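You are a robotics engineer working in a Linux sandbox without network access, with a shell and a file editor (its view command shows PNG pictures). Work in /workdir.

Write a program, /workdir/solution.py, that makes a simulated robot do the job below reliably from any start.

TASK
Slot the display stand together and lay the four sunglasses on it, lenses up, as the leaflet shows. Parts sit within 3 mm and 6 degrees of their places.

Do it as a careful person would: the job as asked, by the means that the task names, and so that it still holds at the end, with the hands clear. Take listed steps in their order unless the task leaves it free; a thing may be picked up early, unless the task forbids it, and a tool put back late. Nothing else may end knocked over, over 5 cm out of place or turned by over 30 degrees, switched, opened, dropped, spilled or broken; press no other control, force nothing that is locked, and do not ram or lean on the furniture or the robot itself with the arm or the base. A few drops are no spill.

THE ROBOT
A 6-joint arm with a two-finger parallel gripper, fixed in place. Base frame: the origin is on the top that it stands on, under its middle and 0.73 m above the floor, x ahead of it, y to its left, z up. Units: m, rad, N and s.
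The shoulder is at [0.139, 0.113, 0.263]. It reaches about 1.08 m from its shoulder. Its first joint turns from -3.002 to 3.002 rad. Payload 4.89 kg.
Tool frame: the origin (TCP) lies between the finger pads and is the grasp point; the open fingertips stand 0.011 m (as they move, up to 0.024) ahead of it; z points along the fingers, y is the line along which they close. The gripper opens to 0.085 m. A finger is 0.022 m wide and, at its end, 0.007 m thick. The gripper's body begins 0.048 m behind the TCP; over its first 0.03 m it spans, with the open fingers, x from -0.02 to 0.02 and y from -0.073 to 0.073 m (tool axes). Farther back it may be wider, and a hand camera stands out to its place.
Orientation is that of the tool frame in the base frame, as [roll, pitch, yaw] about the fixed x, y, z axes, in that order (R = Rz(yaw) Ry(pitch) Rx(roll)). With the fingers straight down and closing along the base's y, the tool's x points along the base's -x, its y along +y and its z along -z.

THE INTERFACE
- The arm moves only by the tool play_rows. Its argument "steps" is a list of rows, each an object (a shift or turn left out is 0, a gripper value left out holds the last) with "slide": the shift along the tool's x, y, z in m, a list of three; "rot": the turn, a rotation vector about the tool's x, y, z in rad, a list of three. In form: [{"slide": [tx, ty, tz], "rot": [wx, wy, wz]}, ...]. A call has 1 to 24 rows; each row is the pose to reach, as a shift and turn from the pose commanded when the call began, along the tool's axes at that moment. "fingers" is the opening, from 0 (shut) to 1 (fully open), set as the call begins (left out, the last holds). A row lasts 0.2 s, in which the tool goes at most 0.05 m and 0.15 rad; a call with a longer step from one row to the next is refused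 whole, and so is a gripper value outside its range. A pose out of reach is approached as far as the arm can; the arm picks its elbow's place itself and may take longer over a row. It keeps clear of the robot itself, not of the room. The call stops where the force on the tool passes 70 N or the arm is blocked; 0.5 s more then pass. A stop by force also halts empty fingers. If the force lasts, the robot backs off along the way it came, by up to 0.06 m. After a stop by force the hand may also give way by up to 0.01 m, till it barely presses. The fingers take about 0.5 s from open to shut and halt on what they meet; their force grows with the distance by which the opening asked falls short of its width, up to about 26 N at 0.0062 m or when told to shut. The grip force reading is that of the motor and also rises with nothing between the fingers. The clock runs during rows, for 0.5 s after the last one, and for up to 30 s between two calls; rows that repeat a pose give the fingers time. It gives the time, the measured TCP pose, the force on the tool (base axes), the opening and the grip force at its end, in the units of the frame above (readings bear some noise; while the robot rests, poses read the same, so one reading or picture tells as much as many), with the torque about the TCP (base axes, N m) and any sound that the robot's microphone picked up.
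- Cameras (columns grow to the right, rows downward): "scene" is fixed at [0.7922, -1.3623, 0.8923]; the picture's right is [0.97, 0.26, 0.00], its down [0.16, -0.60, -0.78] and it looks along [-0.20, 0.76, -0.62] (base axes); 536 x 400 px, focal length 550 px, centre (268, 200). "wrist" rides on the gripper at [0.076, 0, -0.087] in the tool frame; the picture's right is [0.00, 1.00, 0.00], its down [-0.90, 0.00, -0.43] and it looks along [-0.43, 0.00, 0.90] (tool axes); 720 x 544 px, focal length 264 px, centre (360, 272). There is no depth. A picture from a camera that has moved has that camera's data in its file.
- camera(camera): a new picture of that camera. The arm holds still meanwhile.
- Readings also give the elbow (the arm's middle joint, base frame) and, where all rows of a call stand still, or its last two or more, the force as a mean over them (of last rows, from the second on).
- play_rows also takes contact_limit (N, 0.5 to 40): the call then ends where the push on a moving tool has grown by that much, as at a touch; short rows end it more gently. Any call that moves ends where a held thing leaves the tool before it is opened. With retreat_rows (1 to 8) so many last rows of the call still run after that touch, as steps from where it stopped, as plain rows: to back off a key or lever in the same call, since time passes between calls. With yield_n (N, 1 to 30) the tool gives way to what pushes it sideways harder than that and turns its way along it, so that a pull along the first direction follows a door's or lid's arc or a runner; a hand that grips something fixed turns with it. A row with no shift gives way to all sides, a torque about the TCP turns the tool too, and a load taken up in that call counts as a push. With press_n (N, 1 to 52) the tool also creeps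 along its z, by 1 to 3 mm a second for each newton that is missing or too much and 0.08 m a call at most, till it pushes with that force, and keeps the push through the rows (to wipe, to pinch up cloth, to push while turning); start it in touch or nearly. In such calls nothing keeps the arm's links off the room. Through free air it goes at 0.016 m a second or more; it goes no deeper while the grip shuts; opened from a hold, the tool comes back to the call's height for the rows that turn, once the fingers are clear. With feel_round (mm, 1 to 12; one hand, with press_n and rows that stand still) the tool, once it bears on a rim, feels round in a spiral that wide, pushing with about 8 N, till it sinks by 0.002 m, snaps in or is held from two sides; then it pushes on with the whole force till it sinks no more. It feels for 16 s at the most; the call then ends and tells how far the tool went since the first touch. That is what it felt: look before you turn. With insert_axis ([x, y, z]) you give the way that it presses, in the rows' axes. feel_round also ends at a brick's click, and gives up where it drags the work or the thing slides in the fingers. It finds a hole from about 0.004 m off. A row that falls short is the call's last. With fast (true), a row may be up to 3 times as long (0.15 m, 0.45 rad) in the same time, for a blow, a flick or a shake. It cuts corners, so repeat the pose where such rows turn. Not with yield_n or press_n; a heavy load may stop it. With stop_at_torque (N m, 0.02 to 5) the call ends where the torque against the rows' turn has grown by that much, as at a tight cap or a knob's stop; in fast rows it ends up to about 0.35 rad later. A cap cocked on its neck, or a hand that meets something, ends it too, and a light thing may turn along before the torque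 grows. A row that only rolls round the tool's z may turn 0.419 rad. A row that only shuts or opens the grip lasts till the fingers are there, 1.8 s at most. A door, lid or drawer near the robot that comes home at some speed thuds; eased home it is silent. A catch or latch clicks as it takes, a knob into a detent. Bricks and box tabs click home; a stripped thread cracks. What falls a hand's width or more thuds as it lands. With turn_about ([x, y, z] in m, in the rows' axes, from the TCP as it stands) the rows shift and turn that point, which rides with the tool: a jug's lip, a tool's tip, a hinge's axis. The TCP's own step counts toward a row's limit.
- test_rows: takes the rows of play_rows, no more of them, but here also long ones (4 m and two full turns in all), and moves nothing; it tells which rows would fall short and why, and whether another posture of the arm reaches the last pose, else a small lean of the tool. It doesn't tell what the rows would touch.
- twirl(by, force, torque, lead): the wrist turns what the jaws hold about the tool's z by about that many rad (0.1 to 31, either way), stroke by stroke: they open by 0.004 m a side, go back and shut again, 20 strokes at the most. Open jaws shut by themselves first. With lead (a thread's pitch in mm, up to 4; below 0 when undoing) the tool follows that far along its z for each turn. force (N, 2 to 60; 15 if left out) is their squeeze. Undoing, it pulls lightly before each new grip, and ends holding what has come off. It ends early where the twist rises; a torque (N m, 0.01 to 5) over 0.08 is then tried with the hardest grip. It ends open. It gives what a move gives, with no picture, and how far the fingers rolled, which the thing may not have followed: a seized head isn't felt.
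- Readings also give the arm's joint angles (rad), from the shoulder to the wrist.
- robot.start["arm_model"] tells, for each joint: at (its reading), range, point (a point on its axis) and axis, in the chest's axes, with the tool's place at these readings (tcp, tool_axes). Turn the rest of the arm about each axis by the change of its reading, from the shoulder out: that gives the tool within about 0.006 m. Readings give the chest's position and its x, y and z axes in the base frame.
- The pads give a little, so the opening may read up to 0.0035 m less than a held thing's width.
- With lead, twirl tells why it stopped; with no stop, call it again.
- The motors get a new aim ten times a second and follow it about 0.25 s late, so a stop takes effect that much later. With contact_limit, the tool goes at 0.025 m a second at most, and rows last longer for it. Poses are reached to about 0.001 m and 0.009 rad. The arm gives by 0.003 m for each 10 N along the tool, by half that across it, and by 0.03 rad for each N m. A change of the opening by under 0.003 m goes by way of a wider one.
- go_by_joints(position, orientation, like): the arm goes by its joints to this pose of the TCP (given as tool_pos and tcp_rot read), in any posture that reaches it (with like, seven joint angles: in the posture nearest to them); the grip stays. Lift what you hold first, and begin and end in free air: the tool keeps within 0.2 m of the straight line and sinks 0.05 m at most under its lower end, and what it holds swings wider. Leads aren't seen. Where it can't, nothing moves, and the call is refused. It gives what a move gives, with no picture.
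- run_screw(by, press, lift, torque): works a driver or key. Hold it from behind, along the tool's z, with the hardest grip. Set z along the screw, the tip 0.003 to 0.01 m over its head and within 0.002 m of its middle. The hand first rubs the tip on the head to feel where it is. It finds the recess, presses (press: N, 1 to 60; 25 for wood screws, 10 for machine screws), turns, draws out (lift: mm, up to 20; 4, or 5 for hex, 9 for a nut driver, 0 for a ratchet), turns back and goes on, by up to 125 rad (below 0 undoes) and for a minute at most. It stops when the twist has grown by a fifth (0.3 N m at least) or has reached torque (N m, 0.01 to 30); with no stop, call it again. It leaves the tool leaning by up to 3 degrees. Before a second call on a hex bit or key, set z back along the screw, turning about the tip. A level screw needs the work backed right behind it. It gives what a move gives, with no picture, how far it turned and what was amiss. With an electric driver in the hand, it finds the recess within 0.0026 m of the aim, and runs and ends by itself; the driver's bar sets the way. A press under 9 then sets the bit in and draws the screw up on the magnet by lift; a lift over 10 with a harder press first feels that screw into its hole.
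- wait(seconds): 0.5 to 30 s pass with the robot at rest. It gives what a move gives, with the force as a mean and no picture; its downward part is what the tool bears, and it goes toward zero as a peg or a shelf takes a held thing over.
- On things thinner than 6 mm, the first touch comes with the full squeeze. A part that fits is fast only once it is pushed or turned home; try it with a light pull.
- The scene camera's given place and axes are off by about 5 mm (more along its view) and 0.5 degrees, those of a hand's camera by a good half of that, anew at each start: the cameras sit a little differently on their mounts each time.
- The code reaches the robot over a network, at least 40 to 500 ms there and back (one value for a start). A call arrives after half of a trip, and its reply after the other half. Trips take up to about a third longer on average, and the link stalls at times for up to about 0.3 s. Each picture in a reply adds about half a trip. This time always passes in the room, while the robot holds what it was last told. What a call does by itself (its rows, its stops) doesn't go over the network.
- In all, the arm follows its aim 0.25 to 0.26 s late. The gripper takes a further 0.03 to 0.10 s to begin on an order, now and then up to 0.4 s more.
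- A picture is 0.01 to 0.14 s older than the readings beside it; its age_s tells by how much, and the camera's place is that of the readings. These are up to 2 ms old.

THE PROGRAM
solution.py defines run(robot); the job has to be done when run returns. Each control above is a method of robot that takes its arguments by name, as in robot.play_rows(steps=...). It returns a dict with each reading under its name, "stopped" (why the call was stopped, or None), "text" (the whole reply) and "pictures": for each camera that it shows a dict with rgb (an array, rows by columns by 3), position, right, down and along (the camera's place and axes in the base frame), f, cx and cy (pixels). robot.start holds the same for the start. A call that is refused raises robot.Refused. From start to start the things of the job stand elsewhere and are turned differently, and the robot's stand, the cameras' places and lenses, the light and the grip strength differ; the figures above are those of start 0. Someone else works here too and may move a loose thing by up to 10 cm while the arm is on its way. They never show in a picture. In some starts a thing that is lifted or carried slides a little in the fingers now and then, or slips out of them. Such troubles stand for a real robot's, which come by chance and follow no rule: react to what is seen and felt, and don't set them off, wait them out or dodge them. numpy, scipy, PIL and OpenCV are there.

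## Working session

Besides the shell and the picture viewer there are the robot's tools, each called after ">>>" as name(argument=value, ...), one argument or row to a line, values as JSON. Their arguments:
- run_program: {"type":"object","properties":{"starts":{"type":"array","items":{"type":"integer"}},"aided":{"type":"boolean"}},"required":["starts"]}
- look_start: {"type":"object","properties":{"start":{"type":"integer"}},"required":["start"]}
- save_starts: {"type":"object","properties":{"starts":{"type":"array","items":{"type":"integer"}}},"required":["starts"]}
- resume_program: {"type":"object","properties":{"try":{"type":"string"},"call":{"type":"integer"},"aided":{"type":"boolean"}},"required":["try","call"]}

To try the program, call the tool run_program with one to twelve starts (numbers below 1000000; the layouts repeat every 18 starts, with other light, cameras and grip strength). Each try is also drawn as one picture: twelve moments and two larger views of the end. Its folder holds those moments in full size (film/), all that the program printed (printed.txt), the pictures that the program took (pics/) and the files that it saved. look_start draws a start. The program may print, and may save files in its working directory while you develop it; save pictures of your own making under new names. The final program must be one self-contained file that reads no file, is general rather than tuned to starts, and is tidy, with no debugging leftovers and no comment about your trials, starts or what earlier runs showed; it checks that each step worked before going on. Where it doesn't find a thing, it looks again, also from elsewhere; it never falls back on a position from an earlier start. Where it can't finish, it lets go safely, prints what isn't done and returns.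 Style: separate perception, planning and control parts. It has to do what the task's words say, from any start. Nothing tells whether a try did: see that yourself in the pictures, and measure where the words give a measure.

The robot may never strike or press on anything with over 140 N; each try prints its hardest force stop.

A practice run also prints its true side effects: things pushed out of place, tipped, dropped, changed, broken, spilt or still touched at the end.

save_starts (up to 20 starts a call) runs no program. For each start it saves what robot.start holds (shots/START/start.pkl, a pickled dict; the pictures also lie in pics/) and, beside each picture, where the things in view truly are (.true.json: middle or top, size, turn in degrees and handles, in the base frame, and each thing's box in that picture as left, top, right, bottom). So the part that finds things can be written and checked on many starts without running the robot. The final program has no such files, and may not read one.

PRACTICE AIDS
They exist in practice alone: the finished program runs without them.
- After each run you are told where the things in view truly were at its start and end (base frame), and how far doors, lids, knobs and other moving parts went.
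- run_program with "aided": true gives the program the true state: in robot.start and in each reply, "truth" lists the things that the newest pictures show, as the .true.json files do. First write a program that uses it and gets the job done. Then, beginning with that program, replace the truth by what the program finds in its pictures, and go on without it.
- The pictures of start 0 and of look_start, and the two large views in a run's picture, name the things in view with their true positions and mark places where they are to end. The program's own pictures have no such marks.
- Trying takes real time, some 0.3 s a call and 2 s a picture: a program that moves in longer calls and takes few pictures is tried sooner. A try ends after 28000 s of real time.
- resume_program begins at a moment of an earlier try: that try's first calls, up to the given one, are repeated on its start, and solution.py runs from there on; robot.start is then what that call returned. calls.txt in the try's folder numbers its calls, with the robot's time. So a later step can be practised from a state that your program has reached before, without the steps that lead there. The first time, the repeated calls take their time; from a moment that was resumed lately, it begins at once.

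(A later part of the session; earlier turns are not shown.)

View /workdir/tmp/scenes0.png

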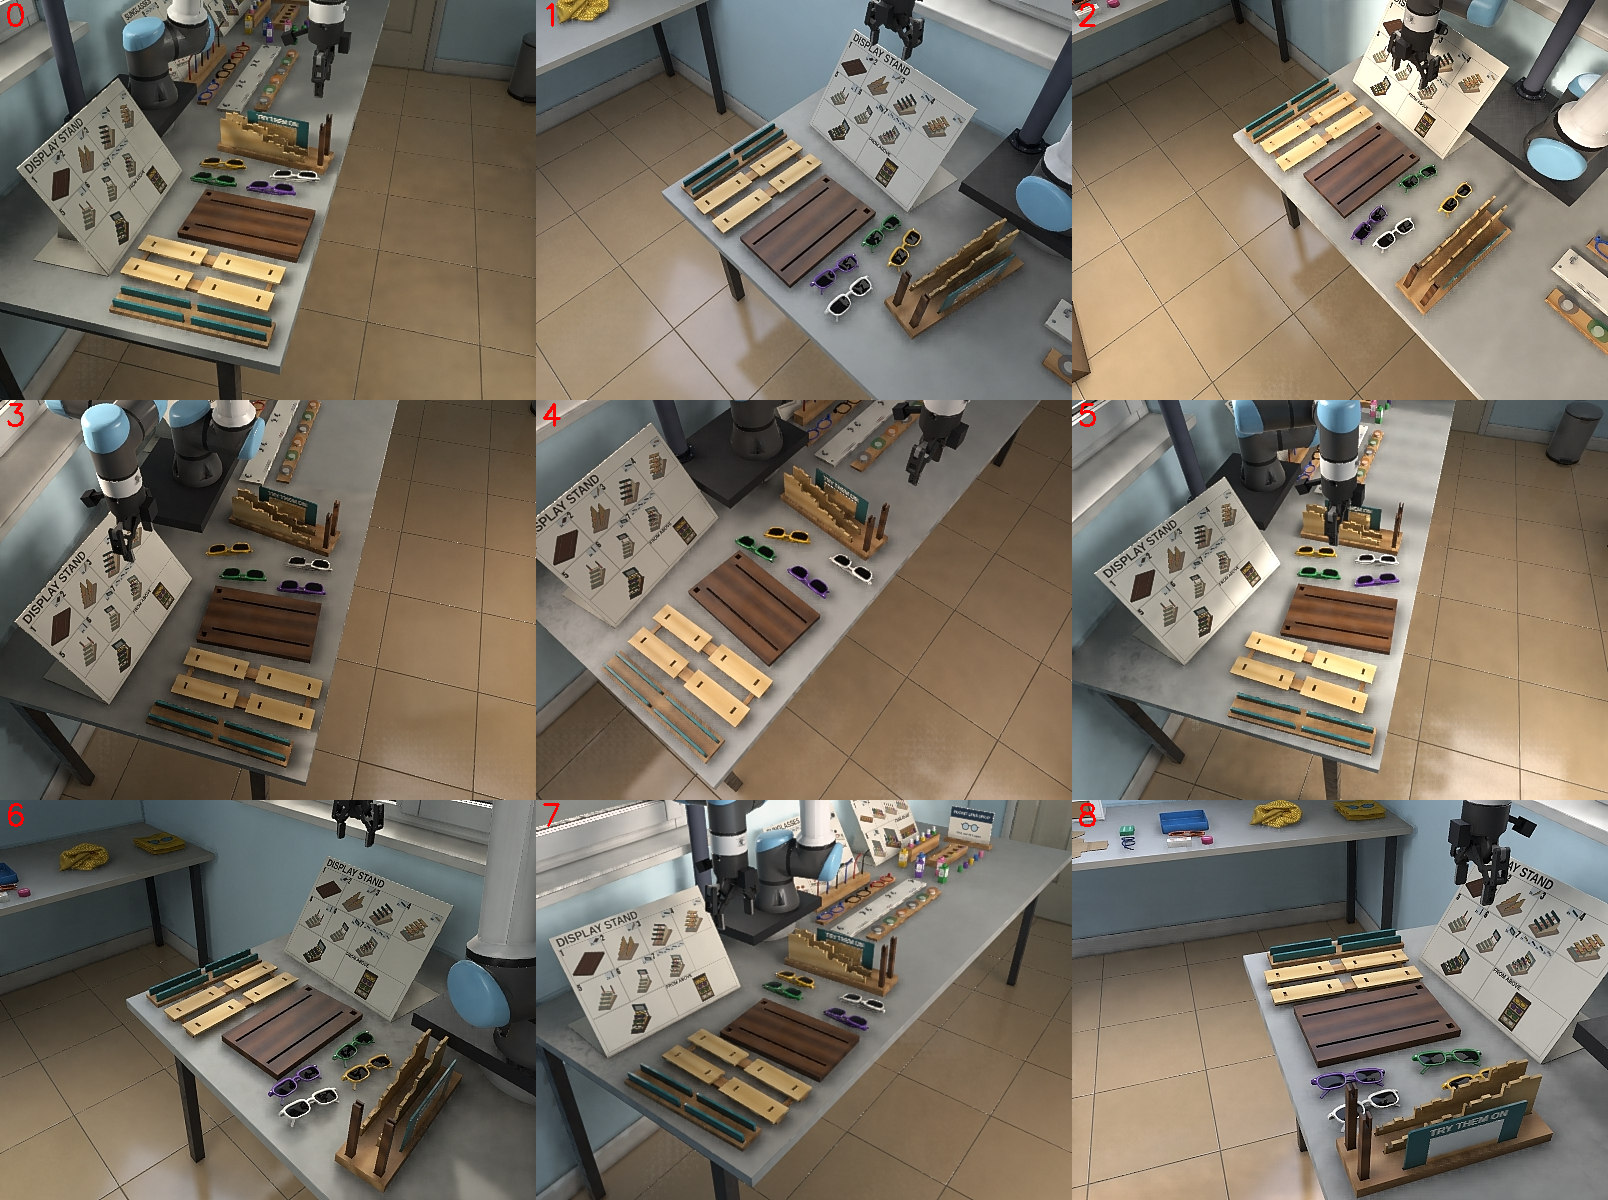

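View /workdir/tmp/scenes1.png

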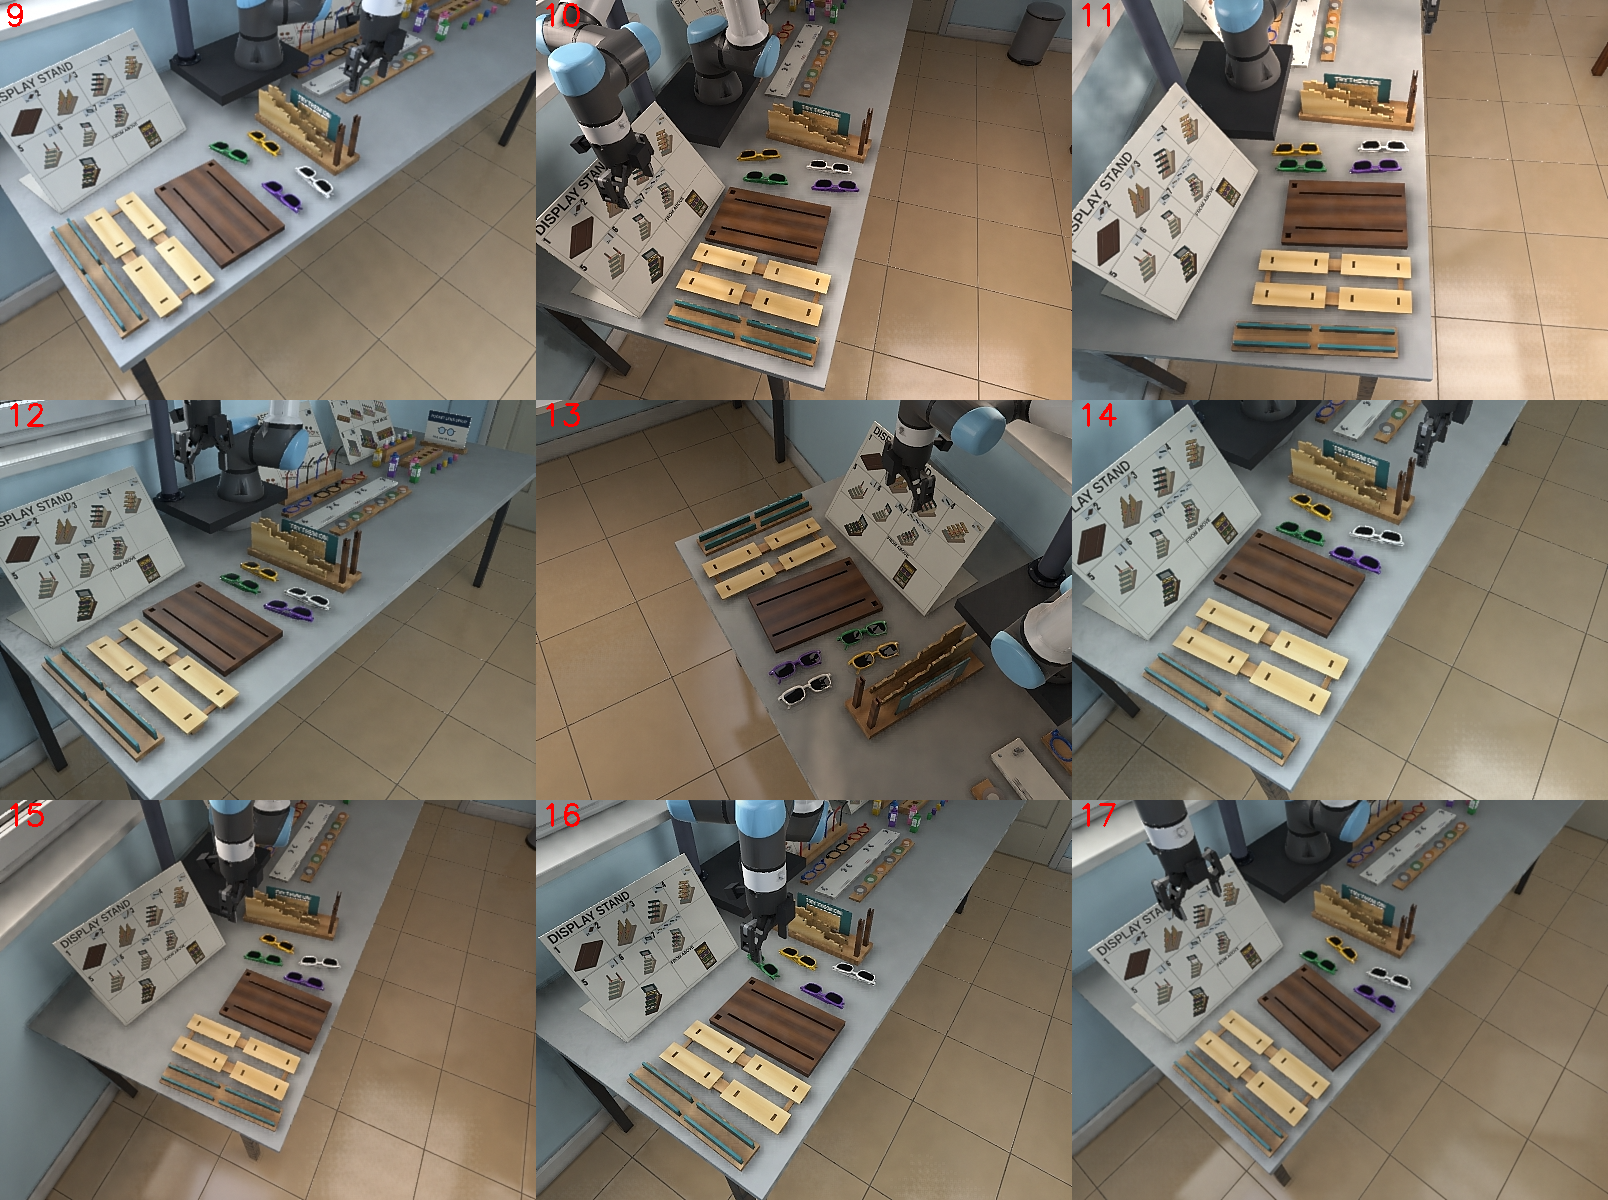

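```bash
cd /workdir; cat > tmp/lib.py <<'E'
import json,pickle,numpy as np,cv2,glob,os
def loadpic(path):
    d=json.load(open(path[:-4]+'.json'))
    d={k:(np.array(v) if isinstance(v,list) else v) for k,v in d.items()}
    d['rgb']=cv2.imread(path)[:,:,::-1].copy()
    return d
def ray(p,u,v):
    return p['along']+p['right']*(u-p['cx'])/p['f']+p['down']*(v-p['cy'])/p['f']
def hit(p,u,v,z):
    r=ray(p,u,v); return p['position']+r*(z-p['position'][2])/r[2]
def proj(p,X):
    d=np.asarray(X)-p['position']; z=d@p['along']
    return np.stack([p['cx']+p['f']*(d@p['right'])/z,p['cy']+p['f']*(d@p['down'])/z],-1)
E
python3 - <<'E'
import sys; sys.path.insert(0,'tmp')
from lib import *
p=loadpic('shots/0/pics/000_scene.png')
a=hit(p,109,277,0);b=hit(p,182,166,0);print(a,b,np.linalg.norm(a-b))
for z in [0.2,0.22,0.24,0.26,0.28]:
    c=hit(p,16,182,z);d=hit(p,117,78,z);print(c,d,np.linalg.norm(c-d),(c-a)@(b-a),np.linalg.norm(c-a))
for i in range(18):
    T={}
    for n in ['scene','wrist']:
        for t in json.load(open(f'shots/{i}/pics/000_{n}.true.json'))['things']:
            T.setdefault(t['name'],set()).add((*t['centre'][:2],t['yaw']))
    print(i,'base',T['stand base'],'sign',T['mirror sign'],'rail',sorted(T['front rail'])[0],'brd',sorted(T['shelf board'])[0],[(k[:2],*v) for k,v in T.items() if 'sung' in k])
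E
```

```text
[ 0.23542389 -0.6373792   0.        ] [ 2.31577228e-01 -1.97089604e-01  1.11022302e-16] 0.44030640290157846
[ 0.04158238 -0.60265815  0.2       ] [ 0.02156377 -0.10571013  0.2       ] 0.49735105818871256 0.016032963216365995 0.28067789862795706
[ 0.06326713 -0.6246036   0.22      ] [ 0.04382684 -0.14201202  0.22      ] 0.48298297908460397 0.0062871946251504725 0.279644713954377
[ 0.08495188 -0.64654905  0.24      ] [ 0.06608991 -0.17831391  0.24      ] 0.46861489998049555 -0.003458573966065102 0.28341826313927604
[ 0.10663663 -0.6684945   0.26      ] [ 0.08835299 -0.2146158   0.26      ] 0.45424682087638724 -0.013204342557280724 0.29181213184681254
[ 0.12832138 -0.69043996  0.28      ] [ 0.11061606 -0.25091768  0.28      ] 0.4398787417722788 -0.022950111148496297 0.30444439768029574
0 base {(0.474, -0.379, 88.0)} sign {(0.453, -0.01, 173.0)} rail (0.361, -0.705, 180.0) brd (0.333, -0.6, 177.0) [('wh', (0.542, -0.157, -176.0)), ('gr', (0.335, -0.231, 175.0)), ('pu', (0.495, -0.228, 178.0))]
1 base {(0.455, -0.432, 89.0)} sign {(0.339, -0.049, 166.0)} rail (0.349, -0.758, 180.0) brd (0.354, -0.66, 178.0) [('wh', (0.531, -0.231, 178.0)), ('gr', (0.343, -0.29, -179.0)), ('pu', (0.507, -0.295, 174.0))]
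2 base {(0.435, -0.34, 89.0)} sign {(0.441, 0.059, 179.0)} rail (0.363, -0.668, 180.0) brd (0.348, -0.569, 178.0) [('wh', (0.518, -0.125, 177.0)), ('gr', (0.34, -0.204, 172.0)), ('pu', (0.546, -0.189, -171.0))]
3 base {(0.387, -0.429, 94.0)} sign {(0.354, -0.034, 170.0)} rail (0.295, -0.761, 178.0) brd (0.317, -0.661, 180.0) [('wh', (0.463, -0.199, -178.0)), ('gr', (0.295, -0.288, -173.0)), ('pu', (0.464, -0.289, -174.0))]
4 base {(0.375, -0.38, 86.0)} sign {(0.355, 0.014, 175.0)} rail (0.297, -0.682, -179.0) brd (0.29, -0.618, -178.0) [('wh', (0.508, -0.135, 178.0)), ('gr', (0.263, -0.243, -178.0)), ('pu', (0.442, -0.237, 175.0))]
5 base {(0.462, -0.434, 94.0)} sign {(0.396, -0.058, -180.0)} rail (0.369, -0.732, -179.0) brd (0.323, -0.658, 178.0) [('wh', (0.511, -0.19, -172.0)), ('gr', (0.355, -0.295, -175.0)), ('pu', (0.527, -0.275, -160.0))]
6 base {(0.299, -0.426, 95.0)} sign {(0.305, -0.061, -170.0)} rail (0.248, -0.758, -180.0) brd (0.242, -0.662, -177.0) [('wh', (0.438, -0.225, 173.0)), ('gr', (0.245, -0.283, -173.0)), ('pu', (0.419, -0.287, -178.0))]
7 base {(0.45, -0.432, 93.0)} sign {(0.365, -0.059, -175.0)} rail (0.337, -0.728, -177.0) brd (0.341, -0.652, 179.0) [('wh', (0.522, -0.201, -178.0)), ('gr', (0.314, -0.282, 179.0)), ('pu', (0.526, -0.287, 176.0))]
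8 base {(0.44, -0.44, 90.0)} sign {(0.439, -0.084, -180.0)} rail (0.338, -0.757, 179.0) brd (0.356, -0.654, 179.0) [('wh', (0.539, -0.22, -168.0)), ('gr', (0.353, -0.285, 172.0)), ('pu', (0.545, -0.289, 177.0))]
9 base {(0.409, -0.434, 87.0)} sign {(0.344, -0.043, 179.0)} rail (0.298, -0.758, -180.0) brd (0.309, -0.666, 180.0) [('wh', (0.5, -0.19, 172.0)), ('gr', (0.267, -0.284, -169.0)), ('pu', (0.483, -0.288, 178.0))]
10 base {(0.363, -0.394, 91.0)} sign {(0.399, 0.006, 175.0)} rail (0.31, -0.707, -180.0) brd (0.292, -0.611, 180.0) [('wh', (0.469, -0.15, -179.0)), ('gr', (0.3, -0.245, -176.0)), ('pu', (0.502, -0.219, -172.0))]
11 base {(0.347, -0.384, 92.0)} sign {(0.35, 0.001, 177.0)} rail (0.22, -0.678, -178.0) brd (0.242, -0.606, -179.0) [('wh', (0.433, -0.168, 179.0)), ('gr', (0.22, -0.25, 179.0)), ('pu', (0.414, -0.237, -176.0))]
12 base {(0.398, -0.443, 88.0)} sign {(0.376, -0.048, -176.0)} rail (0.321, -0.764, -180.0) brd (0.342, -0.661, 180.0) [('wh', (0.508, -0.212, -179.0)), ('gr', (0.333, -0.277, -180.0)), ('pu', (0.506, -0.283, -170.0))]
13 base {(0.414, -0.426, 86.0)} sign {(0.318, -0.075, -178.0)} rail (0.338, -0.728, -178.0) brd (0.354, -0.654, -179.0) [('wh', (0.552, -0.221, 180.0)), ('gr', (0.358, -0.284, 175.0)), ('pu', (0.541, -0.288, 179.0))]
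14 base {(0.399, -0.421, 91.0)} sign {(0.364, -0.053, -179.0)} rail (0.36, -0.758, 179.0) brd (0.361, -0.656, -176.0) [('wh', (0.511, -0.203, -169.0)), ('gr', (0.346, -0.29, -179.0)), ('pu', (0.503, -0.294, 180.0))]
15 base {(0.426, -0.436, 89.0)} sign {(0.312, -0.043, -172.0)} rail (0.312, -0.725, -178.0) brd (0.292, -0.661, 180.0) [('wh', (0.487, -0.218, -165.0)), ('gr', (0.312, -0.279, -174.0)), ('pu', (0.469, -0.306, -179.0))]
16 base {(0.434, -0.446, 91.0)} sign {(0.334, -0.059, -180.0)} rail (0.329, -0.76, 178.0) brd (0.342, -0.661, 180.0) [('wh', (0.518, -0.184, 179.0)), ('gr', (0.282, -0.3, 161.0)), ('pu', (0.485, -0.304, 177.0))]
17 base {(0.469, -0.431, 84.0)} sign {(0.354, -0.057, -175.0)} rail (0.373, -0.765, 180.0) brd (0.363, -0.674, -179.0) [('wh', (0.554, -0.212, -169.0)), ('gr', (0.356, -0.293, -180.0)), ('pu', (0.562, -0.292, -179.0))]
```

```bash
cd /workdir; cat > tmp/arm0.py <<'E'
import numpy as np
from scipy.spatial.transform import Rotation as Rot
CAM=np.array([0.076,0,-0.087])
def down(yaw=0.0,pitch=0.0):
    return Rot.from_euler('z',yaw).as_matrix()@Rot.from_euler('y',pitch).as_matrix()@np.diag([-1.,1,-1])
class Arm:
    def __init__(s,robot):
        s.r=robot; s.take(robot.start); s.p=s.mp.copy(); s.R=s.mR.copy()
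    def take(s,o):
        s.o=o; s.mp=np.array(o['tool_pos']); s.mR=Rot.from_euler('xyz',o['tcp_rot']).as_matrix(); return o
    def go(s,p,R=None,step=0.045,turn=0.14,**kw):
        R=s.R if R is None else R; p=np.array(p,float)
        while True:
            d=s.R.T@(p-s.p); w=Rot.from_matrix(s.R.T@R).as_rotvec()
            n=max(1,int(np.ceil(max(np.linalg.norm(d)/step,np.linalg.norm(w)/turn))))
            m=min(n,24)
            o=s.take(s.r.play_rows(steps=[{'slide':list(d*(k+1)/n),'rot':list(w*(k+1)/n)} for k in range(m)],**kw))
            s.p=s.p+s.R@d*m/n; s.R=s.R@Rot.from_rotvec(w*m/n).as_matrix()
            if o['stopped']:
                print('stopped',o['stopped']); s.p=s.mp.copy(); s.R=s.mR.copy(); return o
            if m==n: return o
    def pic(s,c='wrist'):
        return s.take(s.r.camera(camera=c))['pictures'][c] if False else s.r.camera(camera=c)['pictures'][c]
E
cat tmp/arm0.py > solution.py; cat >> solution.py <<'E'
def run(robot):
    a=Arm(robot)
    o=a.go([0.45,-0.4,0.33]); print(o['text']); print(o.keys(), o['pictures'].keys() if 'pictures' in o else None)
    n=np.array([0.82,0,0.57]); up=np.array([-0.57,0,0.82]); b=np.array([0.233,-0.417,0.0])
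    R=down(0,np.radians(55))
    c=b+up*0.19+n*0.25
    a.go(c-R@CAM,R); a.pic()
    for h,ys in ((0.23,(-0.15,0,0.15)),(0.15,(0.15,0,-0.15))):
        for y in ys:
            c=b+up*h+n*0.135+np.array([0,y,0])
            o=a.go(c-R@CAM,R); a.pic(); print(o['tool_pos'],a.p,o['clock'])
    R=down(0,np.radians(40))
    for y in (-0.15,0.05):
        c=b+up*0.10+n*0.15+np.array([0,y,0])
        o=a.go(c-R@CAM,R); a.pic(); print(o['tool_pos'],a.p,o['clock'])
    a.go([0.40,-0.4,0.25],down())
    for y in (-0.68,-0.55,-0.38,-0.2,-0.05):
        for x in (0.38,0.53):
            o=a.go([x+0.03,y,0.1 if y<-0.3 else 0.19],down()); a.pic(); print(o['tool_pos'],a.p,o['clock'])
        if y==-0.38: a.go([0.56,y,0.19])
E
```

```text
(no output)
```

>>> run_program(
  starts=[0],
  aided=true,
)

```text
start 0: the program ran to its end; ended at 48 s after 41 calls; force stops 0; side effects: none; picture: runs/003_start0/film.png
truly, at the start (base frame, m): stand base middle [0.474, -0.379, 0.009], turned 88.0 degrees; stepped cheek middle [0.426, -0.081, 0.057], turned 83.0 degrees; forked post middle [0.598, -0.095, 0.075], turned 83.0 degrees; stepped cheek middle [0.43, -0.045, 0.057], turned 83.0 degrees; forked post middle [0.605, -0.039, 0.075], turned 83.0 degrees; mirror sign middle [0.453, -0.01, 0.054], turned 173.0 degrees; front rail middle [0.533, -0.707, 0.018], turned 180.0 degrees; shelf board middle [0.518, -0.61, 0.015], turned 177.0 degrees; white sunglasses middle [0.542, -0.157, 0.013], turned -176.0 degrees; front rail middle [0.361, -0.705, 0.018], turned 180.0 degrees; shelf board middle [0.333, -0.6, 0.015], turned 177.0 degrees; green sunglasses middle [0.335, -0.231, 0.013], turned 175.0 degrees; front rail middle [0.534, -0.671, 0.018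], turned 180.0 degrees; shelf board middle [0.523, -0.531, 0.015], turned 177.0 degrees; purple sunglasses middle [0.495, -0.228, 0.013], turned 178.0 degrees; front rail middle [0.362, -0.669, 0.018], turned 180.0 degrees
truly, at the end (base frame, m): stand base middle [0.474, -0.379, 0.009], turned 88.0 degrees; stepped cheek middle [0.426, -0.081, 0.057], turned 83.0 degrees; forked post middle [0.598, -0.095, 0.075], turned 83.0 degrees; stepped cheek middle [0.43, -0.045, 0.057], turned 83.0 degrees; forked post middle [0.605, -0.039, 0.075], turned 83.0 degrees; mirror sign middle [0.453, -0.01, 0.054], turned 173.0 degrees; front rail middle [0.533, -0.707, 0.018], turned 180.0 degrees; shelf board middle [0.518, -0.61, 0.015], turned 177.0 degrees; white sunglasses middle [0.542, -0.157, 0.013], turned -176.0 degrees; front rail middle [0.361, -0.705, 0.018], turned 180.0 degrees; shelf board middle [0.333, -0.6, 0.015], turned 177.0 degrees; green sunglasses middle [0.335, -0.231, 0.013], turned 175.0 degrees; front rail middle [0.534, -0.671, 0.018], turned 180.0 degrees; shelf board middle [0.523, -0.531, 0.015], turned 177.0 degrees; purple sunglasses middle [0.495, -0.228, 0.013], turned 178.0 degrees; front rail middle [0.362, -0.669, 0.018], turned 180.0 degrees
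clock: 2.6
tool_pos: [0.4523, -0.3985, 0.3281]
tcp_rot: [3.141, 0.0, -3.142]
force: [0.3, -0.1, 0.8]
ft_torque: [-0.03, -0.01, -0.01]
gripper_width: 0.0851
grasp_force: 0.2
joint angles: [-1.035, 0.159, 0.0, 1.703, 1.862, 1.571, -1.035]
elbow: [0.0981, -0.0529, 0.6833]
joints allow a turn about the tool's z of: [4.014, -1.92]
chest position: [0.0001, 0.0001, 0.2629]
chest axes: [[1.0, 0.0, 0.0], [0.0, 1.0, 0.0], [0.0, 0.0, 1.0]]
dict_keys(['stopped', 'text', 'clock', 'tool_pos', 'tcp_rot', 'force', 'ft_torque', 'gripper_width', 'grasp_force', 'joint angles', 'elbow', "joints allow a turn about the tool's z of", 'chest position', 'chest axes', 'truth', 'pictures']) dict_keys([])
[0.1887, -0.5669, 0.155] [ 0.18492558 -0.567       0.15339329] 8.2
[0.183, -0.4162, 0.1499] [ 0.18492558 -0.417       0.15339329] 10.7
[0.1831, -0.2675, 0.1507] [ 0.18492558 -0.267       0.15339329] 12.5
[0.2285, -0.2684, 0.0872] [ 0.23052558 -0.267       0.08779329] 13.9
[0.2321, -0.4171, 0.0898] [ 0.23052558 -0.417       0.08779329] 16.4
[0.2356, -0.5661, 0.09] [ 0.23052558 -0.567       0.08779329] 18.2
[0.3027, -0.5659, 0.0528] [ 0.30129686 -0.567       0.05200228] 20.4
[0.3023, -0.3689, 0.0531] [ 0.30129686 -0.367       0.05200228] 22.4
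[0.4127, -0.6758, 0.0989] [ 0.41 -0.68  0.1 ] 27.5
[0.5585, -0.6817, 0.1021] [ 0.56 -0.68  0.1 ] 30.1
[0.4127, -0.5476, 0.1013] [ 0.41 -0.55  0.1 ] 32.8
[0.56, -0.5512, 0.0981] [ 0.56 -0.55  0.1 ] 34.6
[0.4095, -0.3808, 0.1017] [ 0.41 -0.38  0.1 ] 36.8
[0.5601, -0.3801, 0.1017] [ 0.56 -0.38  0.1 ] 38.6
[0.4098, -0.2007, 0.1901] [ 0.41 -0.2   0.19] 41.9
[0.5593, -0.2005, 0.1893] [ 0.56 -0.2   0.19] 43.7
[0.411, -0.0508, 0.1886] [ 0.41 -0.05  0.19] 45.7
[0.5627, -0.0501, 0.1896] [ 0.56 -0.05  0.19] 47.6
```

```bash
cd /workdir; ls runs/003_start0 runs/003_start0/pics; head -20 runs/003_start0/calls.txt
```

```text
runs/003_start0:
calls.txt
film
film.png
pics
printed.txt
solution.py

runs/003_start0/pics:
000_scene.json
000_scene.png
000_wrist.json
000_wrist.png
004_wrist.json
004_wrist.png
006_wrist.json
006_wrist.png
009_wrist.json
009_wrist.png
011_wrist.json
011_wrist.png
013_wrist.json
013_wrist.png
016_wrist.json
016_wrist.png
018_wrist.json
018_wrist.png
020_wrist.json
020_wrist.png
023_wrist.json
023_wrist.png
027_wrist.json
027_wrist.png
029_wrist.json
029_wrist.png
032_wrist.json
032_wrist.png
034_wrist.json
034_wrist.png
036_wrist.json
036_wrist.png
039_wrist.json
039_wrist.png
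042_wrist.json
042_wrist.png
045_wrist.json
045_wrist.png
047_wrist.json
047_wrist.png
049_wrist.json
049_wrist.png
1 2.6 s play_rows
2 5.4 s play_rows
3 5.6 s camera
4 8.2 s play_rows
5 8.4 s camera
6 10.7 s play_rows
7 10.9 s camera
8 12.5 s play_rows
9 12.7 s camera
10 13.9 s play_rows
11 14.1 s camera
12 16.4 s play_rows
13 16.6 s camera
14 18.2 s play_rows
15 18.4 s camera
16 20.4 s play_rows
17 20.6 s camera
18 22.4 s play_rows
19 22.6 s camera
20 24.4 s play_rows
```

View /workdir/runs/003_start0/film.png

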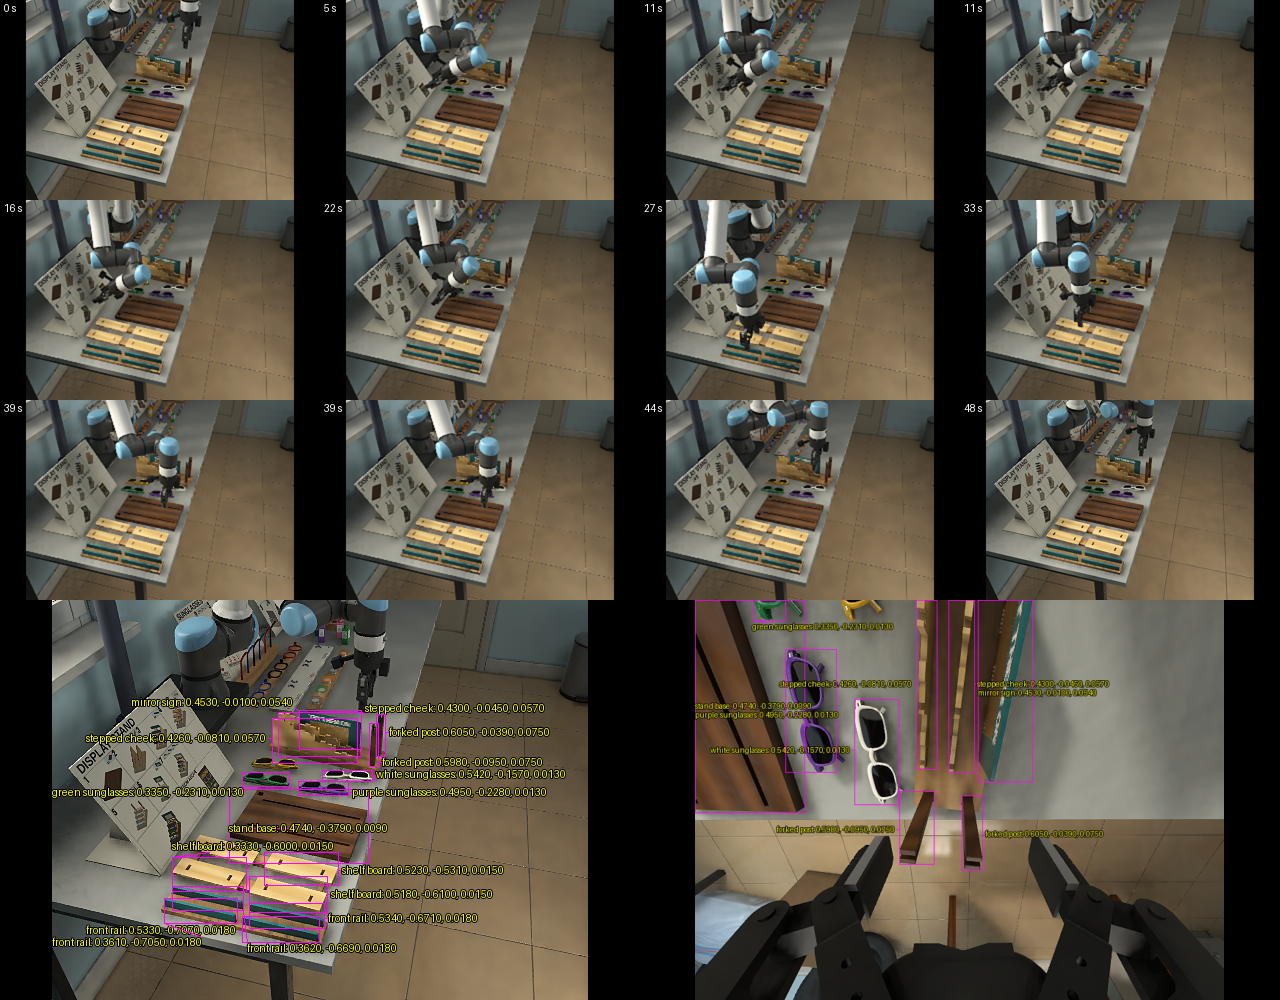

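View /workdir/runs/003_start0/pics/004_wrist.png

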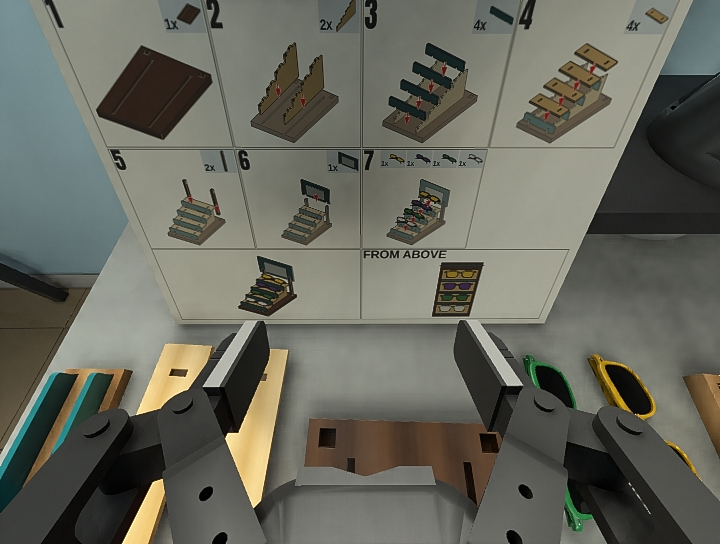

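View /workdir/runs/003_start0/pics/006_wrist.png

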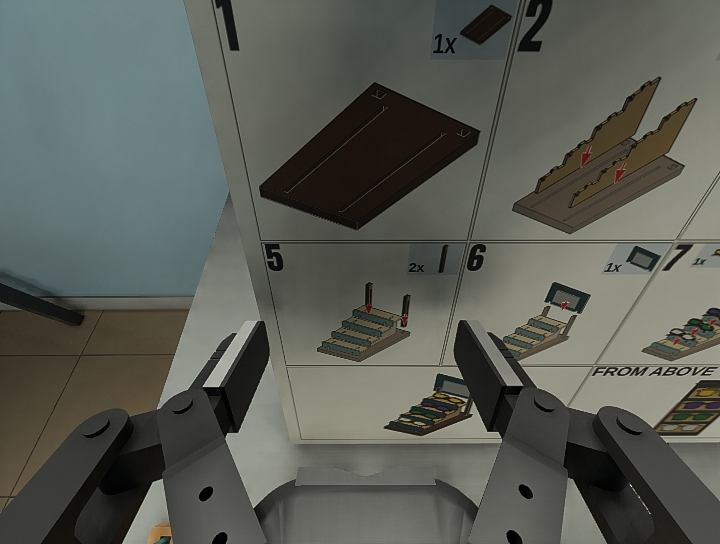

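View /workdir/runs/003_start0/pics/013_wrist.png

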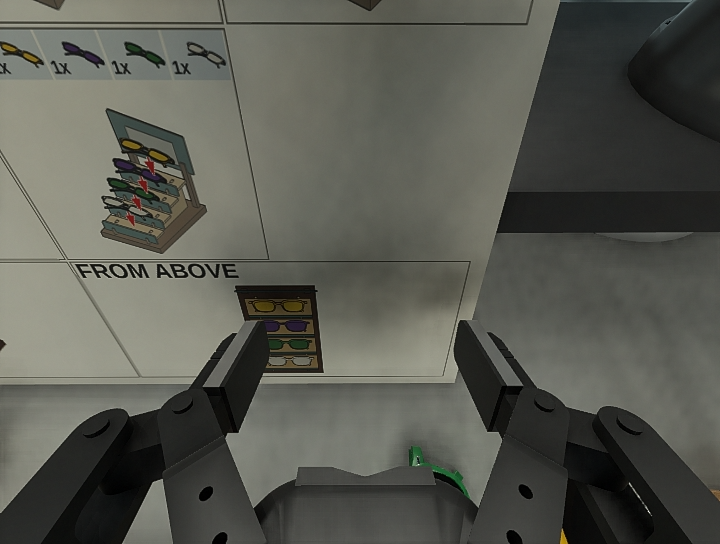

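```bash
cd /workdir; cat > tmp/rect.py <<'E'
import sys; sys.path.insert(0,'tmp')
from lib import *
def rect(p,o,ex,ey,w,h,res):
    u,v=np.meshgrid(np.arange(int(w/res))*res,np.arange(int(h/res))*res)
    X=o+u[...,None]*ex+v[...,None]*ey
    q=proj(p,X).astype(np.float32)
    return cv2.remap(p['rgb'],q[...,0],q[...,1],cv2.INTER_CUBIC)
if __name__=='__main__':
    n=np.array([0.82,0,0.57]); up=np.array([-0.57,0,0.82]); b=np.array([0.233,-0.417,0.0]); ey=np.array([0,1.,0])
    def f(k,y0,h0,w=0.2,h=0.11):
        p=loadpic(f'runs/003_start0/pics/{k:03d}_wrist.png')
        return rect(p,b+up*h0+ey*y0,ey,-up,w,h,0.00025)
    g=np.vstack([np.hstack([f(9,-0.11,0.27),f(11,0.02,0.27)]),np.hstack([f(18,-0.22,0.17),f(16,-0.1,0.17)]),np.hstack([f(20,-0.22,0.10),f(23,-0.0,0.1)])])
    cv2.imwrite('tmp/a.png',np.clip(g[:,:,::-1]*1.5,0,255).astype(np.uint8))
E
python3 tmp/rect.py
```

```text
(no output)
```

View /workdir/tmp/a.png

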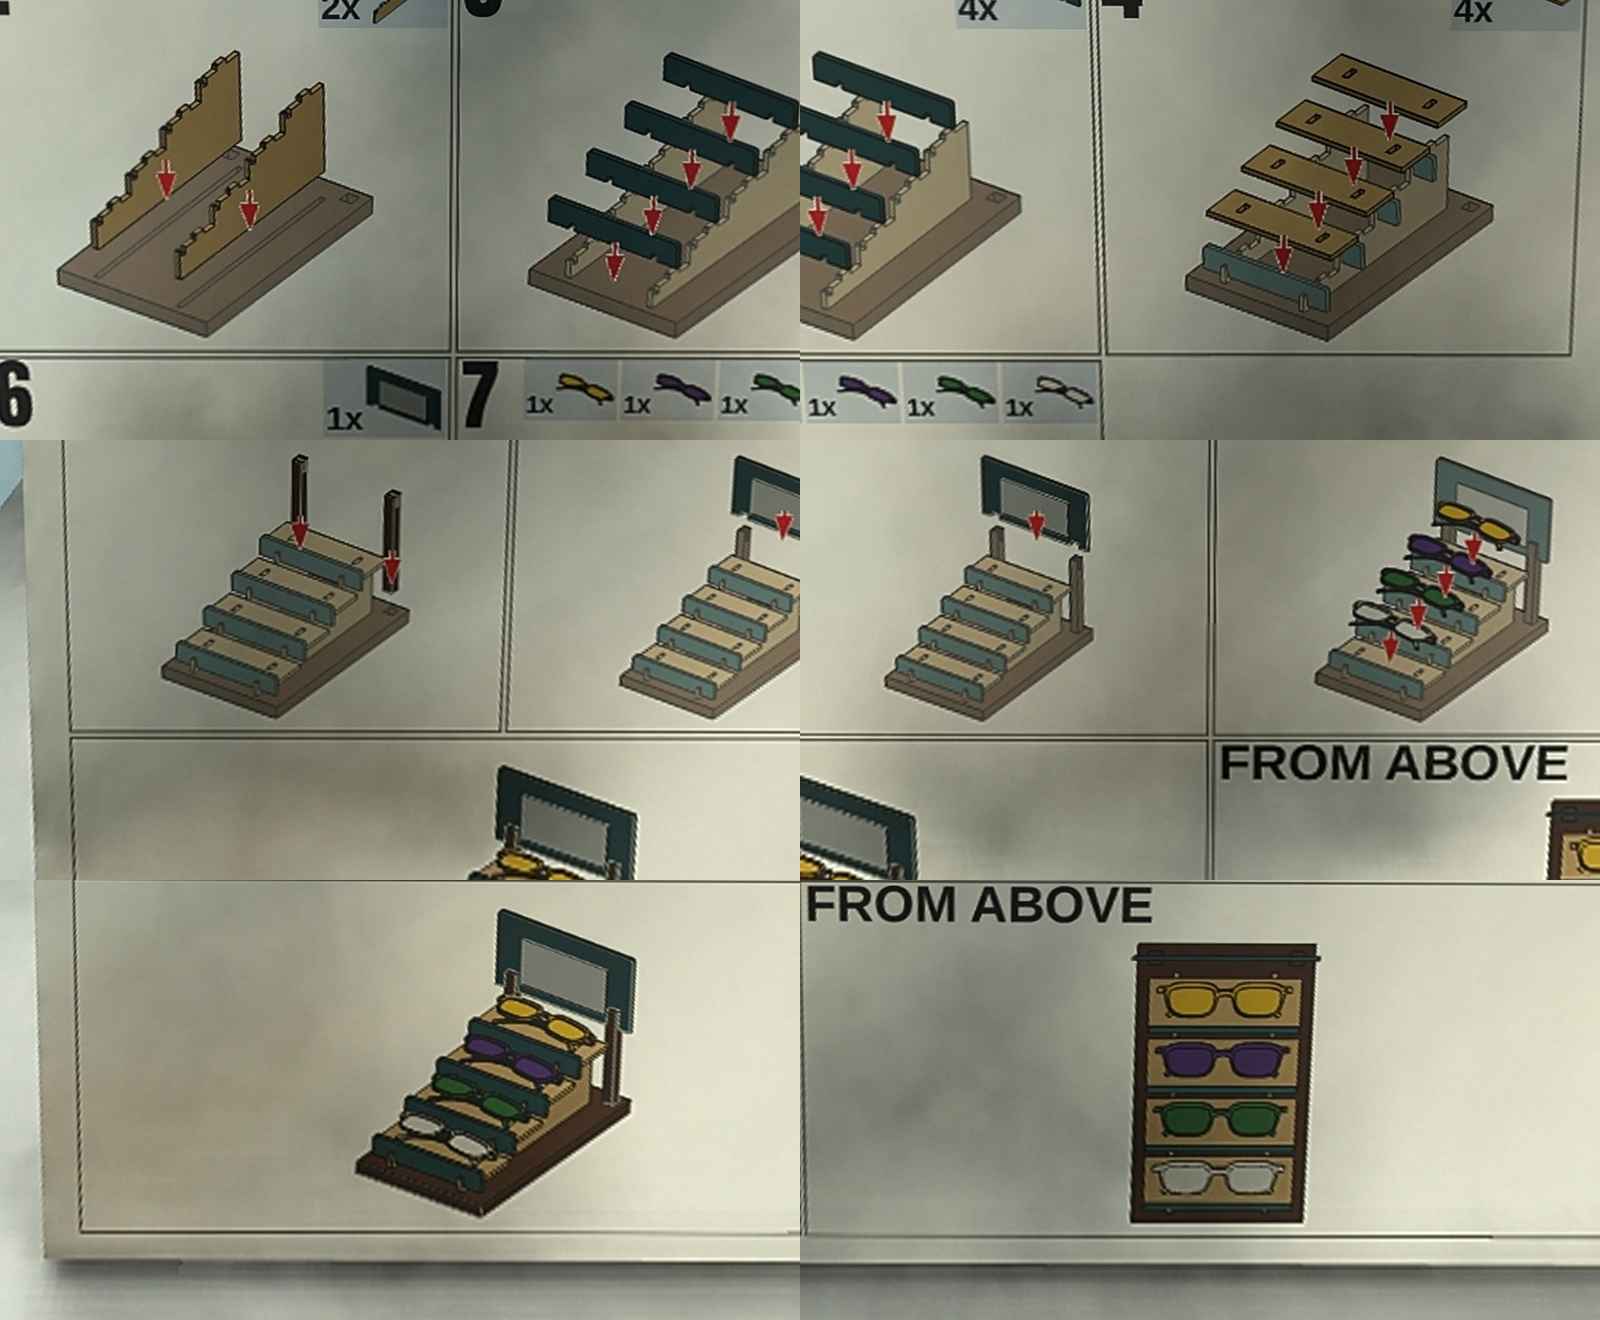

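```bash
cd /workdir; python3 - <<'E'
import cv2,numpy as np
def g(ks,out):
    ims=[cv2.imread(f'runs/003_start0/pics/{k:03d}_wrist.png')[:400] for k in ks]
    cv2.imwrite(out,np.vstack([np.hstack(ims[i:i+2]) for i in range(0,len(ims),2)]))
g([27,29,32,34,36,39],'tmp/a.png'); g([42,45,47,49],'tmp/b.png')
E
```

```text
(no output)
```

View /workdir/tmp/a.png

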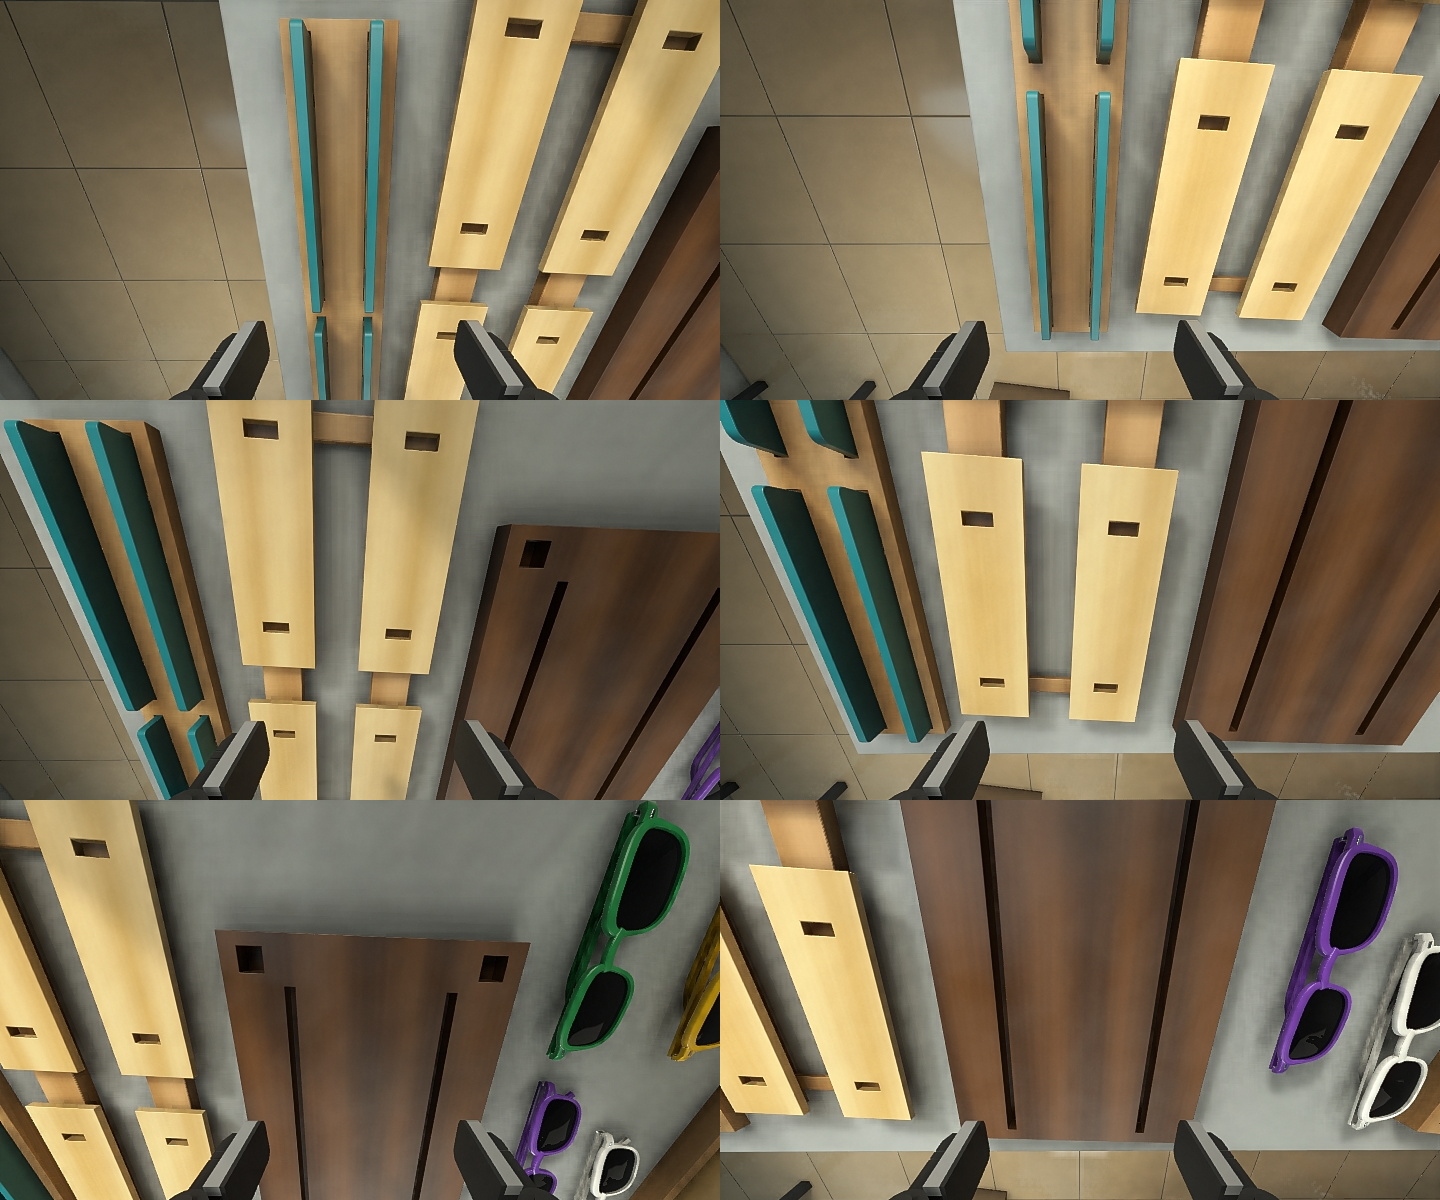

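View /workdir/tmp/b.png

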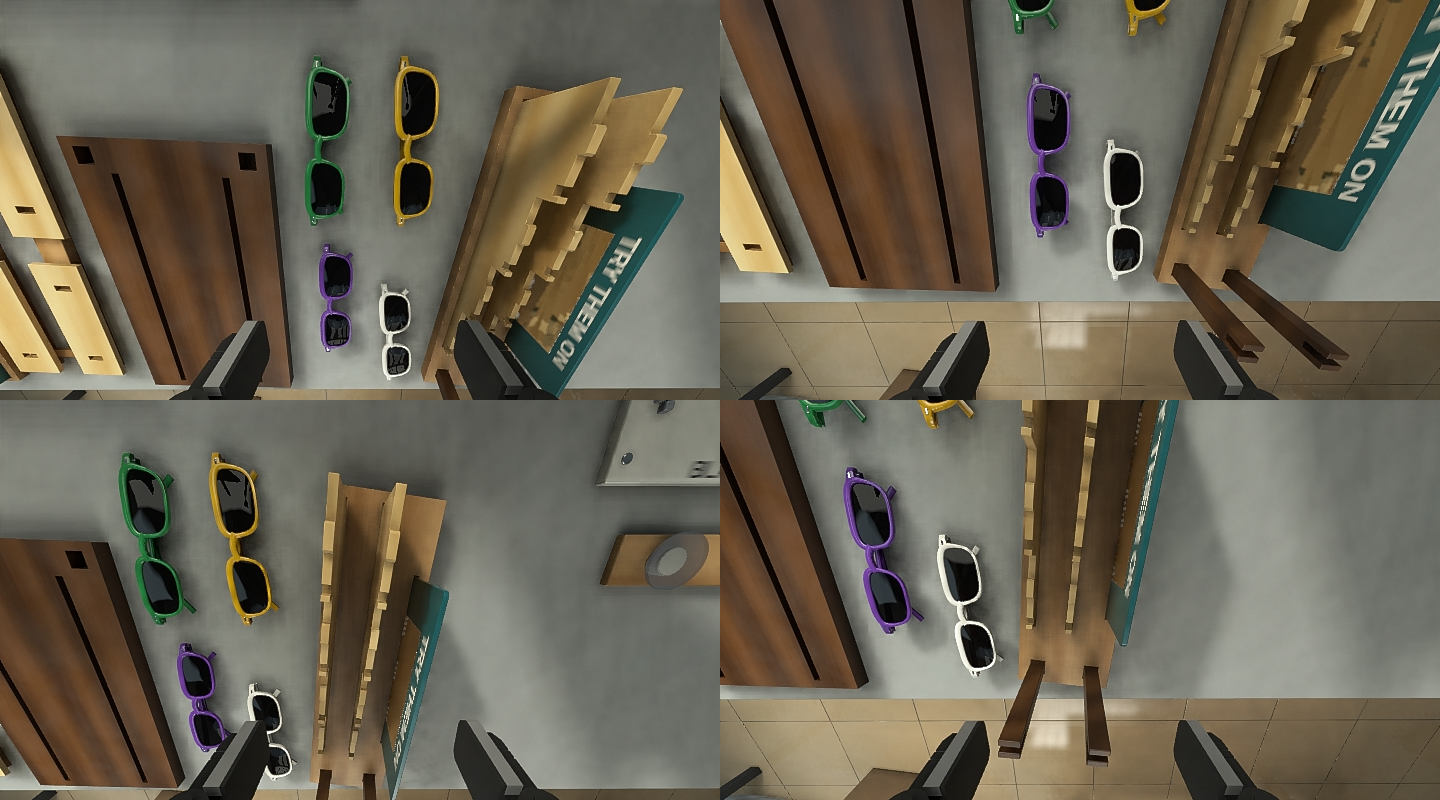

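```bash
cd /workdir; python3 - <<'E'
import cv2,numpy as np,pickle
c={0:(156,180),1:(350,170),2:(352,125),3:(162,195),4:(146,130),5:(176,180),6:(366,183),7:(170,188),8:(442,207),9:(148,133),10:(162,200),11:(150,187),12:(148,167),13:(368,173),14:(156,128),15:(194,152),16:(170,155),17:(158,168)}
ims=[]
for i in range(18):
    im=pickle.load(open(f'shots/{i}/start.pkl','rb'))['pictures']['scene']['rgb']
    u,v=c[i]; t=im[v-22:v+22,u-22:u+22].astype(float)
    t=np.clip(t*220/np.percentile(t,80,axis=(0,1)),0,255).astype(np.uint8)
    ims.append(cv2.resize(t,None,fx=6,fy=6,interpolation=cv2.INTER_CUBIC))
cv2.imwrite('tmp/a.png',np.vstack([np.hstack(ims[i:i+6]) for i in (0,6,12)])[:,:,::-1])
E
```

```text
(no output)
```

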